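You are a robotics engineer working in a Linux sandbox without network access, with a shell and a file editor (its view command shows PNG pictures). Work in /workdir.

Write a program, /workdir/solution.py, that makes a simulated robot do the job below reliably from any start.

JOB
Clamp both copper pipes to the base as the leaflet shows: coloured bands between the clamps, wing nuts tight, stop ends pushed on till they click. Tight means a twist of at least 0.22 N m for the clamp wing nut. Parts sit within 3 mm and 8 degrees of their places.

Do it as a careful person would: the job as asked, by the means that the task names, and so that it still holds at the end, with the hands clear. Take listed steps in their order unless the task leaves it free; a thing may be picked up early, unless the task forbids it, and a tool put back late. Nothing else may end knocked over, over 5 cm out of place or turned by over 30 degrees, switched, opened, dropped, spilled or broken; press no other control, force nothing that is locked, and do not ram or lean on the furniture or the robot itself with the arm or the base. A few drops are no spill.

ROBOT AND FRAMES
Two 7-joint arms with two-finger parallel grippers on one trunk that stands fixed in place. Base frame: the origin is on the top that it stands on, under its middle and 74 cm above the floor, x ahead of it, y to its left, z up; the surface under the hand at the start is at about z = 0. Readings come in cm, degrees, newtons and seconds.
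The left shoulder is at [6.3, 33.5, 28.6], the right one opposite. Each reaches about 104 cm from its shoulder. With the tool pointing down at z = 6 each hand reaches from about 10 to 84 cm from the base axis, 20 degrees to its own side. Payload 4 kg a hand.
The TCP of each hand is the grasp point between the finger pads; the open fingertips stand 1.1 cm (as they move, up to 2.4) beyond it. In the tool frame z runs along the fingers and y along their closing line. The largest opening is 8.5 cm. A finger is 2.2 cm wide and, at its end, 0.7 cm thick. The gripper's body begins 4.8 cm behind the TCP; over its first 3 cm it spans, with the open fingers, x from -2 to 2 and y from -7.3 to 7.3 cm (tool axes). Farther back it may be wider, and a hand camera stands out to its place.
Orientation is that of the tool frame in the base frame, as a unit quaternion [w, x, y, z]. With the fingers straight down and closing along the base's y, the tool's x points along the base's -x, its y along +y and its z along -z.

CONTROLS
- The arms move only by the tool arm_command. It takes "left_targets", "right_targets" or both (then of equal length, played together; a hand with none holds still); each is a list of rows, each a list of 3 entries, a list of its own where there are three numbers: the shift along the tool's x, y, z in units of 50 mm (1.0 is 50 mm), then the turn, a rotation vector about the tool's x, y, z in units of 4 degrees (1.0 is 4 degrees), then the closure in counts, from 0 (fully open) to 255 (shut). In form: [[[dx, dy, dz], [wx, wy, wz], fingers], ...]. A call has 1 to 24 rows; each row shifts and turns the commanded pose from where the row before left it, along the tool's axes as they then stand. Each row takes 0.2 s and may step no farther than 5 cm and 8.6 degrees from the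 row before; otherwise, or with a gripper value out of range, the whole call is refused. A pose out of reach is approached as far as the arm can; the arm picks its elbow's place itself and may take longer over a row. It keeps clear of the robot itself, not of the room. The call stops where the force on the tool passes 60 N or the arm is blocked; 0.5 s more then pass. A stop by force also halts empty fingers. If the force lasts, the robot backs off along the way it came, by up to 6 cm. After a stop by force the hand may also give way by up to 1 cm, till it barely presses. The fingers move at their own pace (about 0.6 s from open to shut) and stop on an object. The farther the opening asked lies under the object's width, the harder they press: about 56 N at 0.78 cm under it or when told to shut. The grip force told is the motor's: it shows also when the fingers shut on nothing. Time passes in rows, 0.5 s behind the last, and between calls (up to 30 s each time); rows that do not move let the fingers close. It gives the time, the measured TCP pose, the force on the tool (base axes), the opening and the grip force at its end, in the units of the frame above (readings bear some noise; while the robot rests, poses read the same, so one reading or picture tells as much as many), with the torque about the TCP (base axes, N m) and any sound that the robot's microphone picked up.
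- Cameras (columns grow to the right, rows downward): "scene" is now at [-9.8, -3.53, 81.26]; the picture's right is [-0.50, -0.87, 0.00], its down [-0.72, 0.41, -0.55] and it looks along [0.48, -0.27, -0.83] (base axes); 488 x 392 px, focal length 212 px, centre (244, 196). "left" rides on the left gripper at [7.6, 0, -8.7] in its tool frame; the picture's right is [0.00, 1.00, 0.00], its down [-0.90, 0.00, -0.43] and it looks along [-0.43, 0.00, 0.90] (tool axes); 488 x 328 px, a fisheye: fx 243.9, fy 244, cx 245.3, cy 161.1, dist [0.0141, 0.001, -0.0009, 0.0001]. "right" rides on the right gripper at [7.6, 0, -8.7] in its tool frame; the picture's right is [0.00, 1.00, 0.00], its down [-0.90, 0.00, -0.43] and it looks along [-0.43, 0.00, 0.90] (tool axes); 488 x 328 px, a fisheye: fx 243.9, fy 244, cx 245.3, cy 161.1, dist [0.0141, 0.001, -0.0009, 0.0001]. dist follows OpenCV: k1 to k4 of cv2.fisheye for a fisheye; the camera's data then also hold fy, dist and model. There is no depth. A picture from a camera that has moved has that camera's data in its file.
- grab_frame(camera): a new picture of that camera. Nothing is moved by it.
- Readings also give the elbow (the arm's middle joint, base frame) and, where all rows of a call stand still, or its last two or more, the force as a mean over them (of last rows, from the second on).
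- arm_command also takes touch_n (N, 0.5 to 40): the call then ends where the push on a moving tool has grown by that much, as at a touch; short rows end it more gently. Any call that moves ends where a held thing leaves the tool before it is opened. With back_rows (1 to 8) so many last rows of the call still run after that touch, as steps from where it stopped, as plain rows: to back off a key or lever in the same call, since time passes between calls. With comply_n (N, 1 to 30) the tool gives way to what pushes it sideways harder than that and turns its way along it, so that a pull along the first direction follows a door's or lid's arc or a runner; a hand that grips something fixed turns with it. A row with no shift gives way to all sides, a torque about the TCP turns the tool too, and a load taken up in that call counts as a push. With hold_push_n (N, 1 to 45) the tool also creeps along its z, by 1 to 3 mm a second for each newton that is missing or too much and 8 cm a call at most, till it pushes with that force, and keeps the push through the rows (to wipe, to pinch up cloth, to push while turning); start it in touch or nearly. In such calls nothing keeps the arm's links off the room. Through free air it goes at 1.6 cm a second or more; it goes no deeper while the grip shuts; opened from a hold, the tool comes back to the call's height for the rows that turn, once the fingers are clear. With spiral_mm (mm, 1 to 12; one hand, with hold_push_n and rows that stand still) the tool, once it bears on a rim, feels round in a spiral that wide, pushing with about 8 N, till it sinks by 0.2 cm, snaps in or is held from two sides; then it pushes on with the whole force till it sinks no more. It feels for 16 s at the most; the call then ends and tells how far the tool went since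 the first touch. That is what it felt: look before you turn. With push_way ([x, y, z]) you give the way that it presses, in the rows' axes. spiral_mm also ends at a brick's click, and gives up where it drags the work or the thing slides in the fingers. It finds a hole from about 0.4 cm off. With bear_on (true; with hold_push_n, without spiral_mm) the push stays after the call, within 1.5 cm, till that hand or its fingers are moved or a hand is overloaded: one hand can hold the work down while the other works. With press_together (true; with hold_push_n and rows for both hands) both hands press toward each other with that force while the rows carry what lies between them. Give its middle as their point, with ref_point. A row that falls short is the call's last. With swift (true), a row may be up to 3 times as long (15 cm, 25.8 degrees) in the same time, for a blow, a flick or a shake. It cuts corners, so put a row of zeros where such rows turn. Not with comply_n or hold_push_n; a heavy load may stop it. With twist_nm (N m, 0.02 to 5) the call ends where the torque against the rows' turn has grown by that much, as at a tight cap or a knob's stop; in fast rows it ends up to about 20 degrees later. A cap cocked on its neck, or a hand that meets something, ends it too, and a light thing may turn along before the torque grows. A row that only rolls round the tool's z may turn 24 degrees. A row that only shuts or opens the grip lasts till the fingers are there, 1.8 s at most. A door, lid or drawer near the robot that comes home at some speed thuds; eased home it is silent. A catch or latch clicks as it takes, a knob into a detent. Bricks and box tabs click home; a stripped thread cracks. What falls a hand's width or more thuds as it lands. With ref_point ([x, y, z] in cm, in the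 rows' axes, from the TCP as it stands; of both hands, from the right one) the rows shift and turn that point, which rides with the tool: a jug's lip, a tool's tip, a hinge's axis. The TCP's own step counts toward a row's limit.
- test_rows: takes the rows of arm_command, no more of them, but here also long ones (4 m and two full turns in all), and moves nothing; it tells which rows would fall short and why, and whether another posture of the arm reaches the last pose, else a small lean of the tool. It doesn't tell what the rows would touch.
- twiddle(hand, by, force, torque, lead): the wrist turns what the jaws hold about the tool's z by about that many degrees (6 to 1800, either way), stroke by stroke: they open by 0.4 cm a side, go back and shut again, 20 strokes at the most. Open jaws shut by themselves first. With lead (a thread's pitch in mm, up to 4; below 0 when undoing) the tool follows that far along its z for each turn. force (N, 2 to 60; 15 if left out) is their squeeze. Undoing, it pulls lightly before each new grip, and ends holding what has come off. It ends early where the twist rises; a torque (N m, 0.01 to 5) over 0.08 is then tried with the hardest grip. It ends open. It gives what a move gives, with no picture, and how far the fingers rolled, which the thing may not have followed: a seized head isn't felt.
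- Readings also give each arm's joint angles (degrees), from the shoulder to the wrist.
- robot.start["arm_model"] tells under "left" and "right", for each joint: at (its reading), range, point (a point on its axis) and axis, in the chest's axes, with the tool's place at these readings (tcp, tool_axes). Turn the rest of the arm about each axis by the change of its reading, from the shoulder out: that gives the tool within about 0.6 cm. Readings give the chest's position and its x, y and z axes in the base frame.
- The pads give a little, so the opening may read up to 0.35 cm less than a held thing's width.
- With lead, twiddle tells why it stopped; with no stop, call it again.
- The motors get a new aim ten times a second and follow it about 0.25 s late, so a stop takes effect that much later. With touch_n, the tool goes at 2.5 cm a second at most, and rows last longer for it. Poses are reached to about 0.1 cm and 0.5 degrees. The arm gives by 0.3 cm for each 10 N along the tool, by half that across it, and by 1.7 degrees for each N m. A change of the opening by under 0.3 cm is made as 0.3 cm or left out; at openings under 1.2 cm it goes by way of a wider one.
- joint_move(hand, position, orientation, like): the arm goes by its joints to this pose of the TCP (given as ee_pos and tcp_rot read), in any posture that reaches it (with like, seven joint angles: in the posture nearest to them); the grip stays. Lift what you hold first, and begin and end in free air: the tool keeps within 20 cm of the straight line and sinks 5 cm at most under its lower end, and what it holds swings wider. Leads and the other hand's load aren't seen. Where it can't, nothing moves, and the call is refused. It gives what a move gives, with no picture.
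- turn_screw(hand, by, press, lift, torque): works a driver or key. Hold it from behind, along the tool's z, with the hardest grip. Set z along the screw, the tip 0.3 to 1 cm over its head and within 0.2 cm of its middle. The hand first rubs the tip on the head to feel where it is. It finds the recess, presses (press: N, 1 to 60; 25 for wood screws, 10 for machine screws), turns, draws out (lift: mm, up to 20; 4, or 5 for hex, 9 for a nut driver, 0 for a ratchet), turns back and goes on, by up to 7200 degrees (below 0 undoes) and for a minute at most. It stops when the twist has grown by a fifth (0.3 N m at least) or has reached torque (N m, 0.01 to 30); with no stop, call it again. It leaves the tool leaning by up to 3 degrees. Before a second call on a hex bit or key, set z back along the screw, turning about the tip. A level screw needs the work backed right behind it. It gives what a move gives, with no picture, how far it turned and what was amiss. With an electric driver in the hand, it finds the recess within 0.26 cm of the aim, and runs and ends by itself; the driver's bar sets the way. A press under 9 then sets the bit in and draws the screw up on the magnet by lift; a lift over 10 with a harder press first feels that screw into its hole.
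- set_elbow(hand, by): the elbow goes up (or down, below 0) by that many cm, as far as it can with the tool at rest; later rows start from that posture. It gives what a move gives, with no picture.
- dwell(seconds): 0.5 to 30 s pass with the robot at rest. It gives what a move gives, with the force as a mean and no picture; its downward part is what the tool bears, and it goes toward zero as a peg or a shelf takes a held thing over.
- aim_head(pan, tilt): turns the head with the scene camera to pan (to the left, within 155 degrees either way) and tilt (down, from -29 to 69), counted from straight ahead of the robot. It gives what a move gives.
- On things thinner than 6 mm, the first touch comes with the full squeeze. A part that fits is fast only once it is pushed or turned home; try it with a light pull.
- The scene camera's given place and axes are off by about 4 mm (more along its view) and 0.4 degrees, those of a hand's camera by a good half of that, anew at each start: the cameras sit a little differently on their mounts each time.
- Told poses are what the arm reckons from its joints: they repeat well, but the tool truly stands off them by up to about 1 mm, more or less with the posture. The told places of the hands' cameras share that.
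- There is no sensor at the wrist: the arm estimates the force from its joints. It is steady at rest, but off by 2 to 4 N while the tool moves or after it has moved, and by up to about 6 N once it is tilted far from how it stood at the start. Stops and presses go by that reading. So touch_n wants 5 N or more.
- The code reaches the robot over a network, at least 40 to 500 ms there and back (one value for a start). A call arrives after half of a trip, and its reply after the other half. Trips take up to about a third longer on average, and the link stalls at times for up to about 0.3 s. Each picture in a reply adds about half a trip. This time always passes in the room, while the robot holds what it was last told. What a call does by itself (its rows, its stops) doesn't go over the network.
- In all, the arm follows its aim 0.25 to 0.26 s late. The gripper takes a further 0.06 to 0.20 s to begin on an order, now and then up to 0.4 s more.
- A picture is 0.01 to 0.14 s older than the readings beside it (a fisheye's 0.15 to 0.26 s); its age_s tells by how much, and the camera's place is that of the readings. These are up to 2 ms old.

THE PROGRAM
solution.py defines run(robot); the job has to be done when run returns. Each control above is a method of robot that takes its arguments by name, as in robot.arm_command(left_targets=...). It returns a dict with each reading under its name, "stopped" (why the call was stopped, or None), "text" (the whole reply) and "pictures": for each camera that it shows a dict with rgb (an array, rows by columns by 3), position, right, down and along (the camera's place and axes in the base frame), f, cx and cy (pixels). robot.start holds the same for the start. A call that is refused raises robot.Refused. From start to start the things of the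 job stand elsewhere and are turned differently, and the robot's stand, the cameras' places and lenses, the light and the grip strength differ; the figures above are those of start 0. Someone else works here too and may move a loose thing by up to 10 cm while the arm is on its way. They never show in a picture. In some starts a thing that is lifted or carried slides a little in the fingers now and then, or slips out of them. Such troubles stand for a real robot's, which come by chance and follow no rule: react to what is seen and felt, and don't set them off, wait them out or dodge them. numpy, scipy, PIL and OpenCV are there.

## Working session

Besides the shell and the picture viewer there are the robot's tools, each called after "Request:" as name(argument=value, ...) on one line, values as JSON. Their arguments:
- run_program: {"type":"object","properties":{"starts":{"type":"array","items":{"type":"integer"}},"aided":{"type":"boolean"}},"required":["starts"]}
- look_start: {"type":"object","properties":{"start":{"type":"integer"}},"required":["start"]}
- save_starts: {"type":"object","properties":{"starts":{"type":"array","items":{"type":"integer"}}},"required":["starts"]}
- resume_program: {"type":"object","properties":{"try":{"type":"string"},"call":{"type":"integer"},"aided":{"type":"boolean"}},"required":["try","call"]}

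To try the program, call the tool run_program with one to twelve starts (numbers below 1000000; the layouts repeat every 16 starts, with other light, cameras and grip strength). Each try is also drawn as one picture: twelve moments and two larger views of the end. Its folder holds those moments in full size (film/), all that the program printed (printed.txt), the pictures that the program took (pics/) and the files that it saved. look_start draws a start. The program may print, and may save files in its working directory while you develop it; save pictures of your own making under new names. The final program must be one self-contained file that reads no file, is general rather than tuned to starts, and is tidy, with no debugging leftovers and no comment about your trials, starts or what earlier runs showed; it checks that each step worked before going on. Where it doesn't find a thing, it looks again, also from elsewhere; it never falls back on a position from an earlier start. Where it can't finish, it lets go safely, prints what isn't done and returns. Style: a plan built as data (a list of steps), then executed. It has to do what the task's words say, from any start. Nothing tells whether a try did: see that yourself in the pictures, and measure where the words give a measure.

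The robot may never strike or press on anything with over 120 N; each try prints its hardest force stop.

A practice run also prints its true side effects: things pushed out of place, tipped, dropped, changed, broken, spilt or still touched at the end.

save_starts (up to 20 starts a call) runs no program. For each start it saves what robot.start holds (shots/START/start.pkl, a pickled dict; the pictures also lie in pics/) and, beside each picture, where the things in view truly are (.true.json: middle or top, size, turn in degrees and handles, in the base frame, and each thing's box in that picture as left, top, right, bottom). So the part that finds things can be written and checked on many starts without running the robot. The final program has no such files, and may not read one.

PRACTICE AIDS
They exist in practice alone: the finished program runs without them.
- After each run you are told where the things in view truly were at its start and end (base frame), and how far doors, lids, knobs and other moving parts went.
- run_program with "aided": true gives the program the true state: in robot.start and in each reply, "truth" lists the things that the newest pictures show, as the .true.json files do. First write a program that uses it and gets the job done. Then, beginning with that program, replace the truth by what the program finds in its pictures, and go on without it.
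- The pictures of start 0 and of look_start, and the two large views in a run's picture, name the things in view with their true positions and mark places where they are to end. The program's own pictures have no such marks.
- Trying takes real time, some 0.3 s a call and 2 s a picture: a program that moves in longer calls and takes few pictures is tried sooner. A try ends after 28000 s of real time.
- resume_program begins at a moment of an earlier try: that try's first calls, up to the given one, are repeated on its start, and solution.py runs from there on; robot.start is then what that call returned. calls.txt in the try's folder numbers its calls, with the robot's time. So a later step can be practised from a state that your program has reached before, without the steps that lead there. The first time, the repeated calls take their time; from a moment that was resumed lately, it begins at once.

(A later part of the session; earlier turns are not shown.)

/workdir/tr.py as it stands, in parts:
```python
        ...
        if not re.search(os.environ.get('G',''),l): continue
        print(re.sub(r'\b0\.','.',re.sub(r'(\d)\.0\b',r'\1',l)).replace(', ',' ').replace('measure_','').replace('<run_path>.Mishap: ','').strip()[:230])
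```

```bash
cd /workdir; cat src/c_view.py src/b_shapes.py
```

```text
# ---------------------------------------------------------------- pictures and model fitting

def sample(image, pixels):
    flat = pixels.reshape(-1, pixels.shape[-2], 2).astype(np.float32)
    values = cv2.remap(image, flat[..., 0], flat[..., 1], cv2.INTER_CUBIC)
    return values.reshape(pixels.shape[:-1] + image.shape[2:])


class View:
    """A picture of a hand's fisheye camera. `mount` corrects the camera's told pose."""

    def __init__(self, picture, tool, opening, mount):
        self.rgb = picture['rgb'].astype(np.float32)
        self.size = np.array(self.rgb.shape[1::-1])
        self.focal = np.array([picture['f'], picture['fy']])
        self.centre = np.array([picture['cx'], picture['cy']])
        self.warp = [*picture['dist'][::-1], 1]
        axes = np.transpose([picture['right'], picture['down'], picture['along']])
        self.told = pose(picture['position'], turn_of(axes))
        self.camera = self.told @ mount
        self.tool = tool
        self.gripper = (gripper_shape(opening), tool)

    def project(self, points, camera=None):
        local = apply(inv(self.camera if camera is None else camera), points)
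        radius = length(local[..., :2]) + 1e-9
        angle = np.arctan2(radius, local[..., 2])
        scale = angle * np.polyval(self.warp, angle ** 2) / radius
        return local[..., :2] * scale[..., None] * self.focal + self.centre

    def rays(self, pixels):
        flat = (pixels - self.centre) / self.focal
        radius = angle = length(flat) + 1e-9
        for _ in range(3):
            angle = radius / np.polyval(self.warp, angle ** 2)
        local = np.concatenate([flat * (np.sin(angle) / radius)[..., None], np.cos(angle)[..., None]], -1)
        return local @ self.camera[:3, :3].T

    def on_level(self, pixels, height):
        """Where the pixels' rays meet a level plane."""
        rays, eye = self.rays(pixels), self.camera[:3, 3]
        return eye + rays * ((height - eye[2]) / np.minimum(rays[..., 2], -1e-3))[..., None]

    def inside(self, pixels, border=4):
        """Whether the pixels lie in the picture and short of its black corners."""
        in_frame = ((pixels >= border) & (pixels < self.size - border)).all(-1)
        return in_frame & (length((pixels - self.centre) / self.focal) < 1.04)

    def cast(self, rays, things):
        """Nearness, face and index of the first of the things (shape, pose) that each ray meets."""
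        hits = [shape.cast(inv(frame)[:3] @ self.camera[:, 3], rays @ frame[:3, :3]) for shape, frame in things]
        nearness, faces = (np.array(values) for values in zip(*hits))
        first, rows = nearness.argmax(0), np.arange(len(rays))
        return nearness[first, rows], faces[first, rows], first

    def window(self, pixels, count, margin=3):
        """A grid of at most about `count` pixels over the given ones and the edges that bulge between them, and its spacing."""
        margin += 0.05 * np.ptp(np.clip(pixels, 0, self.size), axis=0)[::-1]
        low = np.clip(pixels.min(0) - margin, 0, self.size - 3)
        high = np.clip(pixels.max(0) + margin, low + 2, self.size - 1)
        step = max(0.7, np.sqrt(np.prod(high - low) / count))
        return np.stack(np.meshgrid(*(np.arange(a, b, step) for a, b in zip(low, high))), -1), step


class Outline:
    """The edges that a shape at a pose shows in a view: points of the shape and their normals in the picture."""

    def __init__(self, view, shape, frame, others=()):
        self.view = view
        things = [(shape, frame), view.gripper, *others]

        def probe(pixels):
            nearness, faces, first = view.cast(view.rays(pixels), things)
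            return nearness, np.where(first == 0, faces, -1)

        window, step = view.window(view.project(apply(frame, shape.corners)), 9000)
        labels = probe(window.reshape(-1, 2))[1].reshape(window.shape[:2])
        across, down = labels[:, :-1] != labels[:, 1:], labels[:-1] != labels[1:]
        ends = np.array([np.vstack([window[:, :-1][across], window[:-1][down]]),
                         np.vstack([window[:, 1:][across], window[1:][down]])])
        first = np.r_[labels[:, :-1][across], labels[:-1][down]]
        rows = np.arange(len(first))
        for _ in range(5):
            middle = ends.mean(0)
            ends[(probe(middle)[1] != first).astype(int), rows] = middle
        nearness, labels = (values.reshape(2, -1) for values in probe(ends.reshape(-1, 2)))
        front = nearness.argmax(0)
        pixels = ends.mean(0)
        keep = (labels[front, rows] > 0) & view.inside(pixels)
        pixels, nearness, labels = pixels[keep], nearness.max(0)[keep], np.sort(labels, 0)[:, keep]

        # An edge's direction is that in which its neighbours between the same two faces lie.
        near = cKDTree(np.c_[pixels, labels.T * 100]).query_ball_point(np.c_[pixels, labels.T * 100], 2.6 * step)
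        places = pixels @ (1, 1j)
        spokes = [(places[group] - place) ** 2 for group, place in zip(near, places)]
        heading = np.array([spoke.sum() / (np.abs(spoke).sum() + 1e-9) for spoke in spokes])
        keep = np.flatnonzero(np.abs(heading) > 0.8)
        stride = 1 + len(keep) // 400
        keep = keep[np.argsort(places[keep])][::stride]
        self.spacing = step * stride
        angle = np.angle(heading[keep]) / 2
        self.normals = np.stack([-np.sin(angle), np.cos(angle)], 1)
        self.points = apply(inv(frame), view.camera[:3, 3] + view.rays(pixels[keep]) / nearness[keep, None])

    def project(self, frame, camera=None):
        return self.view.project(apply(frame, self.points), camera)

    def contrast(self, pixels, image, width=0.6):
        return length(sample(image, pixels + width * self.normals) - sample(image, pixels - width * self.normals))

    def strength(self, frames, blur=1.0):
        """How much edge the picture shows along the outline, for each of a stack of poses."""
        contrast = self.contrast(self.project(frames), cv2.GaussianBlur(self.view.rgb, (0, 0), blur), blur)
        return (contrast ** 2 / (contrast ** 2 + 25 ** 2)).mean(-1)

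    def seek(self, pixels, reach):
        """The picture's edges within reach of the pixels along the normals, and which were found."""
        offsets = np.arange(-reach - 0.25, reach + 0.3, 0.25)
        lines = pixels + offsets[:, None, None] * self.normals
        along = self.normals[:, ::-1] * (1, -1)
        contrast = sum(self.contrast(lines + side * along, self.view.rgb) for side in (-0.8, 0, 0.8)) / 3
        before, at, after = contrast[:-2], contrast[1:-1], contrast[2:]
        merit = at * (at >= before) * (at > after) * np.exp(-0.5 * (offsets[1:-1, None] / reach) ** 2)
        best = merit.argmax(0), np.arange(len(pixels))
        bend = np.minimum(before[best] - 2 * at[best] + after[best], -1e-6)
        shift = offsets[1:-1][best[0]] + np.clip(0.125 * (before[best] - after[best]) / bend, -0.25, 0.25)
        return pixels + shift[:, None] * self.normals, merit[best] > 7

    def support(self, frame, slack=1.0):
        """The share of the outline that has an edge of the picture within `slack` pixels."""
        return self.seek(self.project(frame), slack)[1].sum() / max(len(self.points), 1)


def nudged(frame, change, axes=np.eye(4)):
    """The pose after a shift and a turn about its own origin, both given in `axes`."""
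    change = np.asarray(change, float)
    origin = pose(frame[:3, 3], turn_of(axes))
    return origin @ pose(change[..., :3], change[..., 3:6]) @ inv(origin) @ frame


def fit(outlines, frame, spread, axes=np.eye(4), reaches=(3, 2, 1.5)):
    """Lay outlines onto their pictures' edges.

    Returns the change of the pose (see nudged) and of the cameras' mount, six numbers each;
    `spread` tells how large each may be expected to be.
    """
    spread = np.r_[spread, np.zeros(12 - len(spread))]
    free = np.flatnonzero(spread)
    change = np.zeros(12)

    def project(values):
        mount = pose(values[6:9], values[9:])
        return [outline.project(nudged(frame, values, axes), outline.view.camera @ mount) for outline in outlines]

    normals = np.vstack([outline.normals for outline in outlines])
    for reach in reaches:
        pixels = project(change)
        edges, found = map(np.concatenate, zip(*[o.seek(p, reach) for o, p in zip(outlines, pixels)]))
        pixels = np.vstack(pixels)
        slopes = np.array([((np.vstack(project(change + 0.01 * np.eye(12)[i])) - pixels) * normals).sum(1) * 100
                           for i in free]).T
        miss, step = ((edges - pixels) * normals).sum(1), np.zeros(len(free))
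        for _ in range(8):
            weights = found / (1 + ((miss - slopes @ step) / (0.25 * reach)) ** 2)
            matrix = (slopes.T * weights) @ slopes + np.diag(spread[free] ** -2.0)
            step = np.linalg.solve(matrix, (slopes.T * weights) @ miss - change[free] / spread[free] ** 2)
        change[free] += step
    return change


# ---------------------------------------------------------------- shapes of the things

WOOD, GREY, GREEN, RED, BLUE, COPPER, BRASS, DARK = range(8)


class Convex:
    """The hull of outlines (corners, height) stacked along an axis. `axes` names their two axes, then that one."""

    numbers = itertools.count(1)

    def __init__(self, layers, tone, axes='xyz'):
        corners = np.array([(*corner, height) for outline, height in layers for corner in outline])
        planes = np.unique(ConvexHull(corners).equations.round(5), axis=0)
        faces = np.array([next(self.numbers) for _ in planes])
        if len(layers[0][0]) > 8:
            sides = np.abs(planes[:, 2]) < 0.9
            faces[sides] = faces[sides][0]
        order = [axes.index(axis) for axis in 'xyz']
        self.corners, self.normals, self.offsets = corners[:, order], planes[:, order], planes[:, 3]
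        self.faces = faces * 8 + tone

    def span(self, origin, rays):
        """Nearness (1 / distance) and face where each ray enters, and where it leaves."""
        gap = self.normals @ origin + self.offsets
        scaled = -self.normals / np.where(np.abs(gap) < 1e-6, -1e-6, gap)[:, None]
        outside, rows = gap >= 1e-6, np.arange(len(rays))
        if not outside.any():
            return np.zeros((4, len(rays)), int)
        front, rear = rays @ scaled[outside].T, rays @ scaled[~outside].T
        first, last = front.argmin(1), rear.argmax(1)
        return front[rows, first], self.faces[outside][first], rear[rows, last], self.faces[~outside][last]


def prism(outline, low, high, tone, axes='xyz'):
    return Convex([(outline, low), (outline, high)], tone, axes)


def circle(radius, centre=(0, 0), sides=20):
    angles = (np.arange(sides) + 0.5) * 2 * np.pi / sides
    return np.stack([np.cos(angles), np.sin(angles)], 1) * radius / np.cos(np.pi / sides) + centre


def block(x, y, low, high, tone):
    return prism(grid((-x, x), (-y, y)), low, high, tone)


class Shape:
    """A union of solids, each a convex body followed by those that are cut out of it."""

    def __init__(self, *solids):
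        self.solids = solids
        self.corners = np.vstack([solid[0].corners for solid in solids])
        self.low, self.high = self.corners.min(0), self.corners.max(0)

    def cast(self, origin, rays):
        """Nearness and face of the first hit of each ray; both are 0 for a miss."""
        nearness, faces = np.zeros(len(rays)), np.zeros(len(rays), int)
        for body, *cuts in self.solids:
            near, face, far, _ = body.span(origin, rays)
            rows = np.flatnonzero(near > np.maximum(far, 0))
            near, face = near[rows], face[rows]
            for enter, _, leave, wall in [cut.span(origin, rays[rows]) for cut in cuts] * 2:
                hollow = (enter >= near) & (near > leave)
                near, face = np.where(hollow, leave, near), np.where(hollow, wall, face)
            hit = near > np.maximum(far[rows], nearness[rows])
            nearness[rows[hit]], faces[rows[hit]] = near[hit], face[hit]
        return nearness, faces


STUD_Y, STUD_TOP, BASE_TOP = 6.0, 5.6, 0.8
GROOVE_X, PIPE_Z = 1.8, 2.62
BARE_END, BRASS_END = 16.5, 12.1


def arrow(side, tone):
    shaft = grid((4.51, 4.99), (-2.4, 7.5))
    head = np.array([(3.95, -2.4), (5.55, -2.4), (4.75, -7.45)])
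    return [[prism(side * outline, BASE_TOP - 0.01, BASE_TOP + 0.004, tone)] for outline in (shaft, head)]


def wing(side):
    outline = np.array([(0.7, 0.15), (1.15, 0.25), (1.9, 1.05), (1.95, 1.85), (1.55, 2.2), (1.1, 1.95), (0.65, 0.9)])
    return [prism(outline * (side, 1), -0.15, 0.15, GREY, 'yzx')]


def pipe_shape(band):
    """The origin is the middle of the band; x runs to the bare end."""
    pieces = [(1.1, 3, BARE_END, COPPER), (1.12, -3, 3, band), (1.1, -9.9, -3, COPPER),
              (1.38, -10.8, -9.9, BRASS), (1.25, -BRASS_END, -10.8, BRASS)]
    return Shape(*[[prism(circle(radius), low, high, tone, 'yzx')] for radius, low, high, tone in pieces])


BASE_SHAPE = Shape([block(5.74, 9.93, 0, BASE_TOP, GREY)], *arrow(1, BLUE), *arrow(-1, RED),
                   *[[prism(circle(0.4, (0, y)), BASE_TOP, STUD_TOP, GREY)] for y in (-STUD_Y, STUD_Y)])
SHELL_SHAPE = Shape([block(1.5, 3.35, -0.9, 0.9, GREEN), prism(circle(0.475), -1, 1, DARK),
                     *[prism(circle(1.13, (y, 0.95)), -2, 2, GREEN, 'yzx') for y in (-GROOVE_X, GROOVE_X)]])
PLATE_SHAPE = Shape([block(1.5, 3.75, -0.5, 0.5, GREY), block(2, 3.45, -1, 0.2, GREY), prism(circle(0.5), -1, 1, GREY)])
NUT_SHAPE = Shape([Convex([(circle(0.8), 0), (circle(0.7), 1)], GREY), prism(circle(0.43), -1, 2, GREY)], wing(1), wing(-1))
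SOCKET = [Convex([(circle(r, sides=8), x) for r, x in layers], GREY, 'yzx')
          for layers in (((1.29, -1.6), (1.06, -1.28)), ((1.06, -1.6), (1.06, 0.8)))]
CAP_SHAPE = Shape([Convex([(circle(r, sides=8), x) for r, x in ((1.55, -1.4), (1.55, 1.2), (1.33, 1.4))], GREY, 'yzx'), *SOCKET],
                  [prism(circle(1.5), -1.5, -1.4, GREY, 'yzx'), *SOCKET])

COLUMNS = ((4.9, (6, 33), 34), (4.9, (6, -33), 34), (5.6, (0, 0), 9))
TRUNK_SHAPE = Shape(*[[prism(circle(radius, centre), 0, height, GREY)] for radius, centre, height in COLUMNS],
                    [prism(grid((-6, 8), (-3, 3)), 6, 13, DARK)])


def tip_reach(opening):
    """How far the fingertips stand beyond the TCP."""
    return float(np.interp(opening, (0, 1.8, 3.5, 5.2, 7.0, 8.5), (2.43, 2.43, 2.33, 2.05, 1.6, 1.1)))


def gripper_shape(opening):
    """What the gripper hides from its own camera, in the tool frame."""
    y, z = opening / 2, tip_reach(opening) - 0.15
    finger = np.array([(y - 0.03, z), (y + 0.85, z), (y + 1.6, z - 3.4), (y - 0.03, z - 4)])
    links = np.array([(y, z - 4.1), (y + 3.3, z - 4.4), (4.2 + y / 2, -8), (0.6, -8)])
    return Shape([block(2.6, 4.2, -12, -5.9, DARK)],
                 *[[prism(outline * (side, 1), -half, half, DARK, 'yzx')]
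                   for outline, half in ((finger, 1.1), (links, 1.9)) for side in (-1, 1)])


# ---------------------------------------------------------------- kinds of parts

@dataclass(eq=False)
class Grasp:
    """A tool pose in a part's frame and the width between the fingers."""
    tool: np.ndarray
    width: float
    penalty: float
    final: bool


def grasps(rest, width, centre, depth, leans=(0, -15, 15, -30, 30, -45, 45), floor=0.2, final=30, penalty=0):
    """Grasps from above, closing along y, on a part that lies on the table at the pose `rest`.

    The fingertips reach `depth` past `centre` but stay `floor` over the table. Up to a lean of
    `final` degrees the part can be fitted with them.
    """
    found = []
    for lean, half_turn in itertools.product(leans, (0, 180)):
        tool = pose(centre) @ turned(y=lean) @ DOWN @ turned(z=half_turn)
        reach = min(depth, (centre[2] - floor - abs(tool[2, 0])) / -tool[2, 2])
        tool = inv(rest) @ tool @ pose(Z * (reach - tip_reach(width)))
        found.append(Grasp(tool, width, penalty + 0.8 * abs(lean), abs(lean) <= final))
    return found


@dataclass(eq=False)
class Kind:
    """How a kind of part looks, lies on the table and is held.

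    `tipping` lists further poses in which it may be let go, each with the rest that it then tips into.
    """
    name: str
    shape: Shape
    tone: int
    area: tuple
    rests: list
    symmetries: list
    grasps: list
    tipping: tuple = ()


@dataclass(eq=False)
class Part:
    kind: Kind
    pose: np.ndarray
    score: float = 1.0

    @property
    def centre(self):
        return self.pose[:3, 3]

    @property
    def corners(self):
        return apply(self.pose, self.kind.shape.corners)

    def nearest_rest(self):
        """The way to lie on the table that takes the least turning."""
        ups = [(self.pose @ symmetry)[2, :3] for symmetry in self.kind.symmetries]
        return min(self.kind.rests[::-1], key=lambda rest: length(rest[2, :3] - ups).min())

    def spheres(self):
        """A row of spheres (x, y, z, radius) that hold the part."""
        low, high = self.kind.shape.low, self.kind.shape.high
        along = np.eye(3)[np.argmax(high - low)] * (high - low)
        centres = (low + high) / 2 + np.linspace(-0.45, 0.45, int(length(along) / 2.5) + 1)[:, None] * along
        return [(*centre, length(high - low - along) / 2) for centre in apply(self.pose, centres)]


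def lying(shape, *turns):
    """Poses in which the shape, turned by each of these rotation vectors, stands on the table."""
    return [raised(frame, -apply(frame, shape.corners)[:, 2].min()) for frame in pose(turn=turns)]


HALF_TURN = [np.eye(4), REVERSED]


def slab_kind(name, shape, tone, area):
    """Shells and plates: held by their ends, or by their sides to be moved or turned over."""
    rests = lying(shape, (0, 0, 0), (0, 180, 0), (0, 90, 0))
    width, span, _ = shape.high - shape.low
    holds = []
    for rest in rests:
        holds += grasps(rest, span, rest[:3, 3], 0.55)
    for rest in rests[:2]:
        holds += grasps(turned(z=90) @ rest, width, rest[:3, 3], 0.4, (0, -25, 25), final=-1, penalty=10)
    return Kind(name, shape, tone, area, rests, HALF_TURN, holds)


def pipe_kind(name, band):
    rests = [pose(Z * 1.9), pose(Z * 1.2)]
    return Kind(name, pipe_shape(band), band, (5, 22), rests, [np.eye(4)], grasps(rests[0], 2.2, Z * 1.9, 0.55, (0, -15, 15)))


def nut_kind():
    """A nut that lies on its side is stood up first: taken at a lean by the fingers' corners and turned."""
    upright, fallen, leaning = lying(NUT_SHAPE, (0, 0, 0), (0, 113, 0), (0, 20, 0))
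    wings = apply(fallen, np.array([[0, 0, 1.45]]))[0]
    holds = grasps(upright, 3.9, Z * 1.45, 0.95, (0, -15, 15), final=0)
    holds += grasps(fallen, 3.9, wings, 0.4, (0, -15, 15), floor=0.1, final=-1)
    holds += grasps(fallen, 3.9, wings + (-0.56, 0, 0.47), 0.3, (40,), floor=0.12, final=-1)
    return Kind('wing nut', NUT_SHAPE, GREY, (1.2, 9), [upright, fallen], HALF_TURN, holds, ((leaning, upright),))


def cap_kind():
    rests = lying(CAP_SHAPE, (0, 0, 0), (0, 90, 0), (0, -90, 0))
    holds = [hold for rest in rests for hold in grasps(rest, 3.05, rest[:3, 3], 1.0, final=15)]
    return Kind('stop end', CAP_SHAPE, GREY, (6, 19), rests, [turned(x=45 * i) for i in range(8)], holds)


BASE = Kind('base', BASE_SHAPE, GREY, (170, 330), [np.eye(4)], [np.eye(4)], [])
SHELL = slab_kind('clamp shell', SHELL_SHAPE, GREEN, (7, 34))
PLATE = slab_kind('cover plate', PLATE_SHAPE, GREY, (4, 36))
RED_PIPE, BLUE_PIPE = pipe_kind('red pipe', RED), pipe_kind('blue pipe', BLUE)
PIPES = (RED_PIPE, BLUE_PIPE)
NUT, CAP = nut_kind(), cap_kind()
LOOSE_KINDS = (SHELL, PLATE, RED_PIPE, BLUE_PIPE, NUT, CAP)
```

```bash
cd /workdir; grep -h "RECOVER" runs/0[234]*/trace.txt | sed "s/.*RECOVER //; s/<run_path>.Mishap: //; s/stopped in row [0-9]* ([a-z]* hand)//; s/; the commanded pose is now the measured one//; s/'//g; s/run, action, //" | sort | uniq -c | sort -rn | cut -c1-220 | head -50; ls runs | wc -l
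```

```text
     35 dropped on purpose [put_on, fetch, take, dropping_lift]
     17 dropped on purpose [start_nut, fetch, take, dropping_lift]
     16 the fingers did not close on the clamp shell as they should [put_on, fetch, take, grab, fail]
     13 a place is out of reach of the left arm [push_on, fetch, take, go]
     12 the wing nut is not where it was [start_nut, fetch, take, inspect]
     11 dropped on purpose [put_on, feel_in, dropping_line_up]
     10 no stop end is to be found [push_on, fetch, choose]
      9 the wing nut cannot be taken as it lies [start_nut, fetch, take]
      8 the cover plate is not seen where it was [put_on, fetch, take, inspect, fail]
      8 no wing nut is to be found [start_nut, fetch, choose]
      8 dropped on purpose [clear_site, take, dropping_lift]
      8 : the held thing left the tool [put_on, fetch, take, lift, move, play, send]
      7 the fingers met something on their way to the cover plate [put_on, fetch, take, grab, fail]
      7 the cover plate is not where it was [put_on, fetch, take, inspect]
      6 the clamp shell is not seen in the fingers as it should be [put_on, feel_in, line_up, aim, measure_held]
      6 dropped on purpose [push_on, fetch, take, dropping_lift]
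      5 the wing nut cannot be taken as it lies [start_nut, fetch, take, nudge]
      5 dropped on purpose [start_nut, feel_in, dropping_line_up]
      5 : the held thing left the tool [start_nut, fetch, take, lift, move, play, send]
      4 the red pipe cannot be taken as it lies [put_on, fetch, take]
      4 the fingers did not close on the cover plate as they should [put_on, fetch, take, grab, fail]
      4 the cover plate looks different each time [put_on, fetch, take]
      4 the cover plate does not go to its place [put_on, feel_in]
      3 the pipes end is not seen where it was [push_on, feel_in, line_up, aim]
      3 the fingers do not meet the pipes end where they should [press_home, shove, touch_end]
      3 the fingers did not close on the clamp shell as they should [put_on, fetch, take, grab]
      3 the cover plate cannot be taken as it lies [put_on, fetch, take]
      3 the blue pipe sits badly and cannot be taken [put_on, retake]
      3 no red pipe is to be found [put_on, fetch, choose]
      3 no free way for the arm [put_on, fetch, take, travel, path]
      3 : the held thing left the tool [start_nut, fetch, take, dropping_lift, lift, move, play, send]
      2 the clamp shell is not seen where it was [put_on, fetch, take, inspect, fail]
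      2 stopped (right hand): the held thing left the tool [start_nut, fetch, set_down, go, travel, swing, send]
      2 no free way for the arm [start_nut, fetch, take, approach, travel, path, fail]
      2 no cover plate is to be found [put_on, fetch, choose, search]
      2 it found no way there; nothing moved [swing, send, logged_call, call, call, _answer, push_on, fetch, take, travel, swing]
      2 : the held thing left the tool [put_on, fetch, take, grab, move, play, send]
      2 : the held thing left the tool [put_on, fetch, take, dropping_lift, lift, move, play, send]
      1 the wing nut is not seen where it was [start_nut, fetch, take, inspect, fail]
      1 the stop end is held the wrong way round [push_on, feel_in, line_up, aim, measure_held]
      1 the stop end does not keep still in the fingers [push_on, feel_in, line_up]
      1 the stop end does not go to its place [push_on, feel_in]
      1 the red pipe is not seen where it was [put_on, fetch, take, inspect, fail]
      1 the red pipe does not keep still in the fingers [put_on, feel_in, line_up]
      1 the fingers do not meet the pipes end where they should [push_on, shove, touch_end]
      1 the fingers do not meet the pipes end where they should [press_home, touch_end]
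      1 the fingers did not close on the cover plate as they should [put_on, fetch, take, grab]
      1 the fingers did not close on the cover plate as they should [clear_site, take, grab, fail]
      1 the cover plate is not seen where it was [clear_site, take, inspect, fail]
      1 the cover plate does not stay at its place [put_on]
134
```

```bash
cd /workdir; cp -r src keep/src_042; cat ed.py; cat dev/replay.py; cat dev/t9.py; cat src/a_*.py
```

```text
def edit(p,*pairs):
    p=p if p.startswith('/') else '/workdir/src/'+p; s=open(p).read()
    for a,b in pairs:
        assert s.count(a)==1,(a,s.count(a)); s=s.replace(a,b)
    open(p,'w').write(s)
def between(p,start,end,new):
    p='/workdir/src/'+p; s=open(p).read(); assert s.count(start)==1,(start,s.count(start)); i=s.index(start); j=s.index(end,i+1) if end else len(s)
    open(p,'w').write(s[:i]+new+s[j:])
# replay a run offline with the present sources: from replay import *; S, job = replay('027_start0', step=3, until=120)
import sys, os, glob, pickle, numpy as np, cv2, types
def sources(own=None):
    os.makedirs('/tmp/rp', exist_ok=True); cwd = os.getcwd(); os.chdir('/tmp/rp')
    src = open(own).read() if own else ''.join(open(f).read() for f in sorted(glob.glob('/workdir/src/[a-z]_*.py'))) + open('/workdir/dev/log.py').read()
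    open('/tmp/rp/sol.py', 'w').write(src)
    m = types.ModuleType('sol'); sys.modules['sol'] = m; exec(compile(src, '/tmp/rp/sol.py', 'exec'), m.__dict__); os.chdir(cwd); return m
class Halt(BaseException): pass
def load(run): return pickle.load(open(f'/workdir/runs/{run}/log.pkl', 'rb'))
def pictures(run, L):
    """call index -> png"""
    files = sorted(glob.glob(f'/workdir/runs/{run}/pics/*.png'), key=lambda f: int(os.path.basename(f).split('_')[0]))
    files = [f for f in files if not os.path.basename(f).startswith('000')]
    idx = [i for i, (c, k, r) in enumerate(L['replies']) if c == 'grab_frame']
    return dict(zip(idx, files[len(files) - len(idx):]))
def reply(L, P, i):
    r = dict(L['replies'][i][2])
    if i in P: r['pictures'] = {c: dict(p, rgb=cv2.imread(P[i])[..., ::-1].copy()) for c, p in r['pictures'].items()}
    return r
def replay(run, step=None, until=None, S=None, show=True):
    S = S or sources(); L = load(run); P = pictures(run, L)
    if show: S.OUT = sys.stdout
    class Robot:
        class Refused(Exception): pass
        def __getattr__(s, name):
            def f(**k):
                i = S.CALLS[0] - 1
                if i >= len(L['replies']) or (until and i >= until): raise Halt('end')
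                if L['replies'][i][0] != name: raise Halt(f'diverged at {i + 1}: {name} for {L["replies"][i][0]}')
                if isinstance(L['replies'][i][2], str): raise s.Refused(L['replies'][i][2])
                return reply(L, P, i)
            return f
    R = Robot(); R.start = dict(L['start']); S.RESUME = L['resume']
    if step:
        S.RESUME = dict(L['states'][step], start=L['start']); S.CALLS[0] = S.RESUME['call']
        for c, k, r in L['replies'][:S.CALLS[0]]:
            if not isinstance(r, str): R.start.update(r)
    os.chdir('/tmp/rp')
    try: S.run(R)
    except Halt as h: print('halt:', h)
    finally: os.chdir('/workdir')
    return S, S.NOW.get('job')
def view_at(S, run, call, L=None, mount=None):
    """the View of the last picture taken at or before this call"""
    L = L or load(run); P = pictures(run, L); i = max(j for j in P if j < call); r = reply(L, P, i); h = L['replies'][i][1]['camera']
    R = dict(L['start'])
    for c, k, x in L['replies'][:i + 1]:
        if not isinstance(x, str): R.update(x)
    T = S.pose(R[h + '_ee_pos'], np.degrees(S.Rotation.from_quat(np.roll(R[h + '_tcp_rot'], -1)).as_rotvec()))
    if mount is None: mount = L['states'][max(L['states'])]['mounts'][h == 'right']
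    return S.View(r['pictures'][h], T, R[h + '_opening'], mount)
if __name__ == '__main__':
    replay(sys.argv[1], *map(int, sys.argv[2:]))
import sys; sys.path.insert(0,'/workdir/dev')
from replay import *
def job_at(run,step,S=None):
    S=S or sources(); L=load(run); st=L['states'][step]
    class Rb:
        class Refused(Exception): pass
    R=Rb(); R.start=dict(L['start'])
    for c,k,r in L['replies'][:st['call']]:
        if not isinstance(r,str): R.start.update(r)
    job=S.Job(R); S.restore(job,st); return S,job
def draw(S,job,path='/tmp/m.png',sc=4):
    b=job.bench; im=np.zeros(b.bare.shape+(3,),np.uint8); im[b.bare]=(120,170,210); im[b.bulky()]=(60,60,160); im[b.field&b.bare]=(150,200,240)
    im=cv2.resize(im,None,fx=sc,fy=sc,interpolation=cv2.INTER_NEAREST)
    for f,h in b.boxes()[1:]:
        c=S.apply(f,S.grid((-1,1),(-1,1),(-1,1))*h); p=((c[:,:2]-S.MAP[0,0,:2]+.5)*sc)[:,::-1].astype(np.int32)
        cv2.polylines(im,[cv2.convexHull(p)],True,(0,0,0),1)
    cv2.imwrite(path,im[::-1,::-1][60:420,60:820])
if __name__=='__main__':
    S,job=job_at('030_start7',4); draw(S,job)
    print([ (S.pz(f),h) for f,h in job.bench.fixtures[-3:]])
    part=job.bench.in_stock(S.RED_PIPE)[0]; print(S.pz(part.pose))
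    arm=job.arms[0]; room=job.room(arm,True,but=part)
    for g in S.RED_PIPE.grasps:
        t=part.pose@g.tool; q,i=arm.chain.postures(t[None])
        c,r=arm.chain.spheres(q,3.6)
        beyond=np.abs((c@room.axes).reshape(c.shape[:2]+(-1,3))+room.origins)-room.halves
        gaps=(S.length(np.maximum(beyond,0))+np.minimum(beyond.max(-1),0))-r[:,None]
        k=gaps.min((1,2)).argmax(); s,bx=np.unravel_index(gaps[k].argmin(),gaps[k].shape)
        print(len(q),room.clearance(c,r).max().round(2),gaps[k].min().round(2),'sphere',s,'box',bx,len(job.bench.fixtures))
"""Clamp two copper pipes to their base as the leaflet shows.

The hand cameras find the parts and measure them against shape models. The job is a
list of steps (make_plan); each step fetches a part, fits it and checks the result.
Lengths are in cm, angles in degrees, forces in N; poses are 4 x 4 matrices.
"""
import contextlib
import itertools
from dataclasses import dataclass

import cv2
import numpy as np
from scipy import ndimage
from scipy.spatial import ConvexHull, Delaunay, cKDTree
from scipy.spatial.distance import cdist
from scipy.spatial.transform import Rotation


# ---------------------------------------------------------------- geometry

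X, Y, Z = np.eye(3)
inv = np.linalg.inv


def length(vectors):
    return np.linalg.norm(vectors, axis=-1)


def unit(vectors):
    vectors = np.asarray(vectors, float)
    return vectors / (length(vectors)[..., None] + 1e-12)


def wrap(angle, period=360.0):
    return (angle + period / 2) % period - period / 2


def pose(shift=(0, 0, 0), turn=(0, 0, 0)):
    """The pose with this shift and rotation vector (or a stack of such poses)."""
    rotation = Rotation.from_rotvec(np.radians(turn)).as_matrix()
    result = np.zeros(np.broadcast_shapes(np.shape(shift), np.shape(turn))[:-1] + (4, 4))
    result[..., :3, :3], result[..., :3, 3], result[..., 3, 3] = rotation, shift, 1
    return result


def turned(x=0.0, y=0.0, z=0.0):
    return pose(turn=(x, y, z))


def raised(frame, height):
    return pose(Z * height) @ frame


def turn_of(frame):
    return np.degrees(Rotation.from_matrix(frame[..., :3, :3]).as_rotvec())


def levelled(frame):
    """The level pose on the table under this one."""
    return pose(frame[:3, 3] * (1, 1, 0), Z * np.degrees(np.arctan2(frame[1, 0], frame[0, 0])))


def apply(frame, points):
    return points @ np.swapaxes(frame[..., :3, :3], -1, -2) + frame[..., None, :3, 3]


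def apart(first, second):
    """Distance and angle between two poses."""
    return length(first[..., :3, 3] - second[..., :3, 3]), length(turn_of(inv(first) @ second))


def grid(*axes):
    return np.array(list(itertools.product(*axes)), float)


DOWN, REVERSED = turned(y=180), turned(z=180)
```

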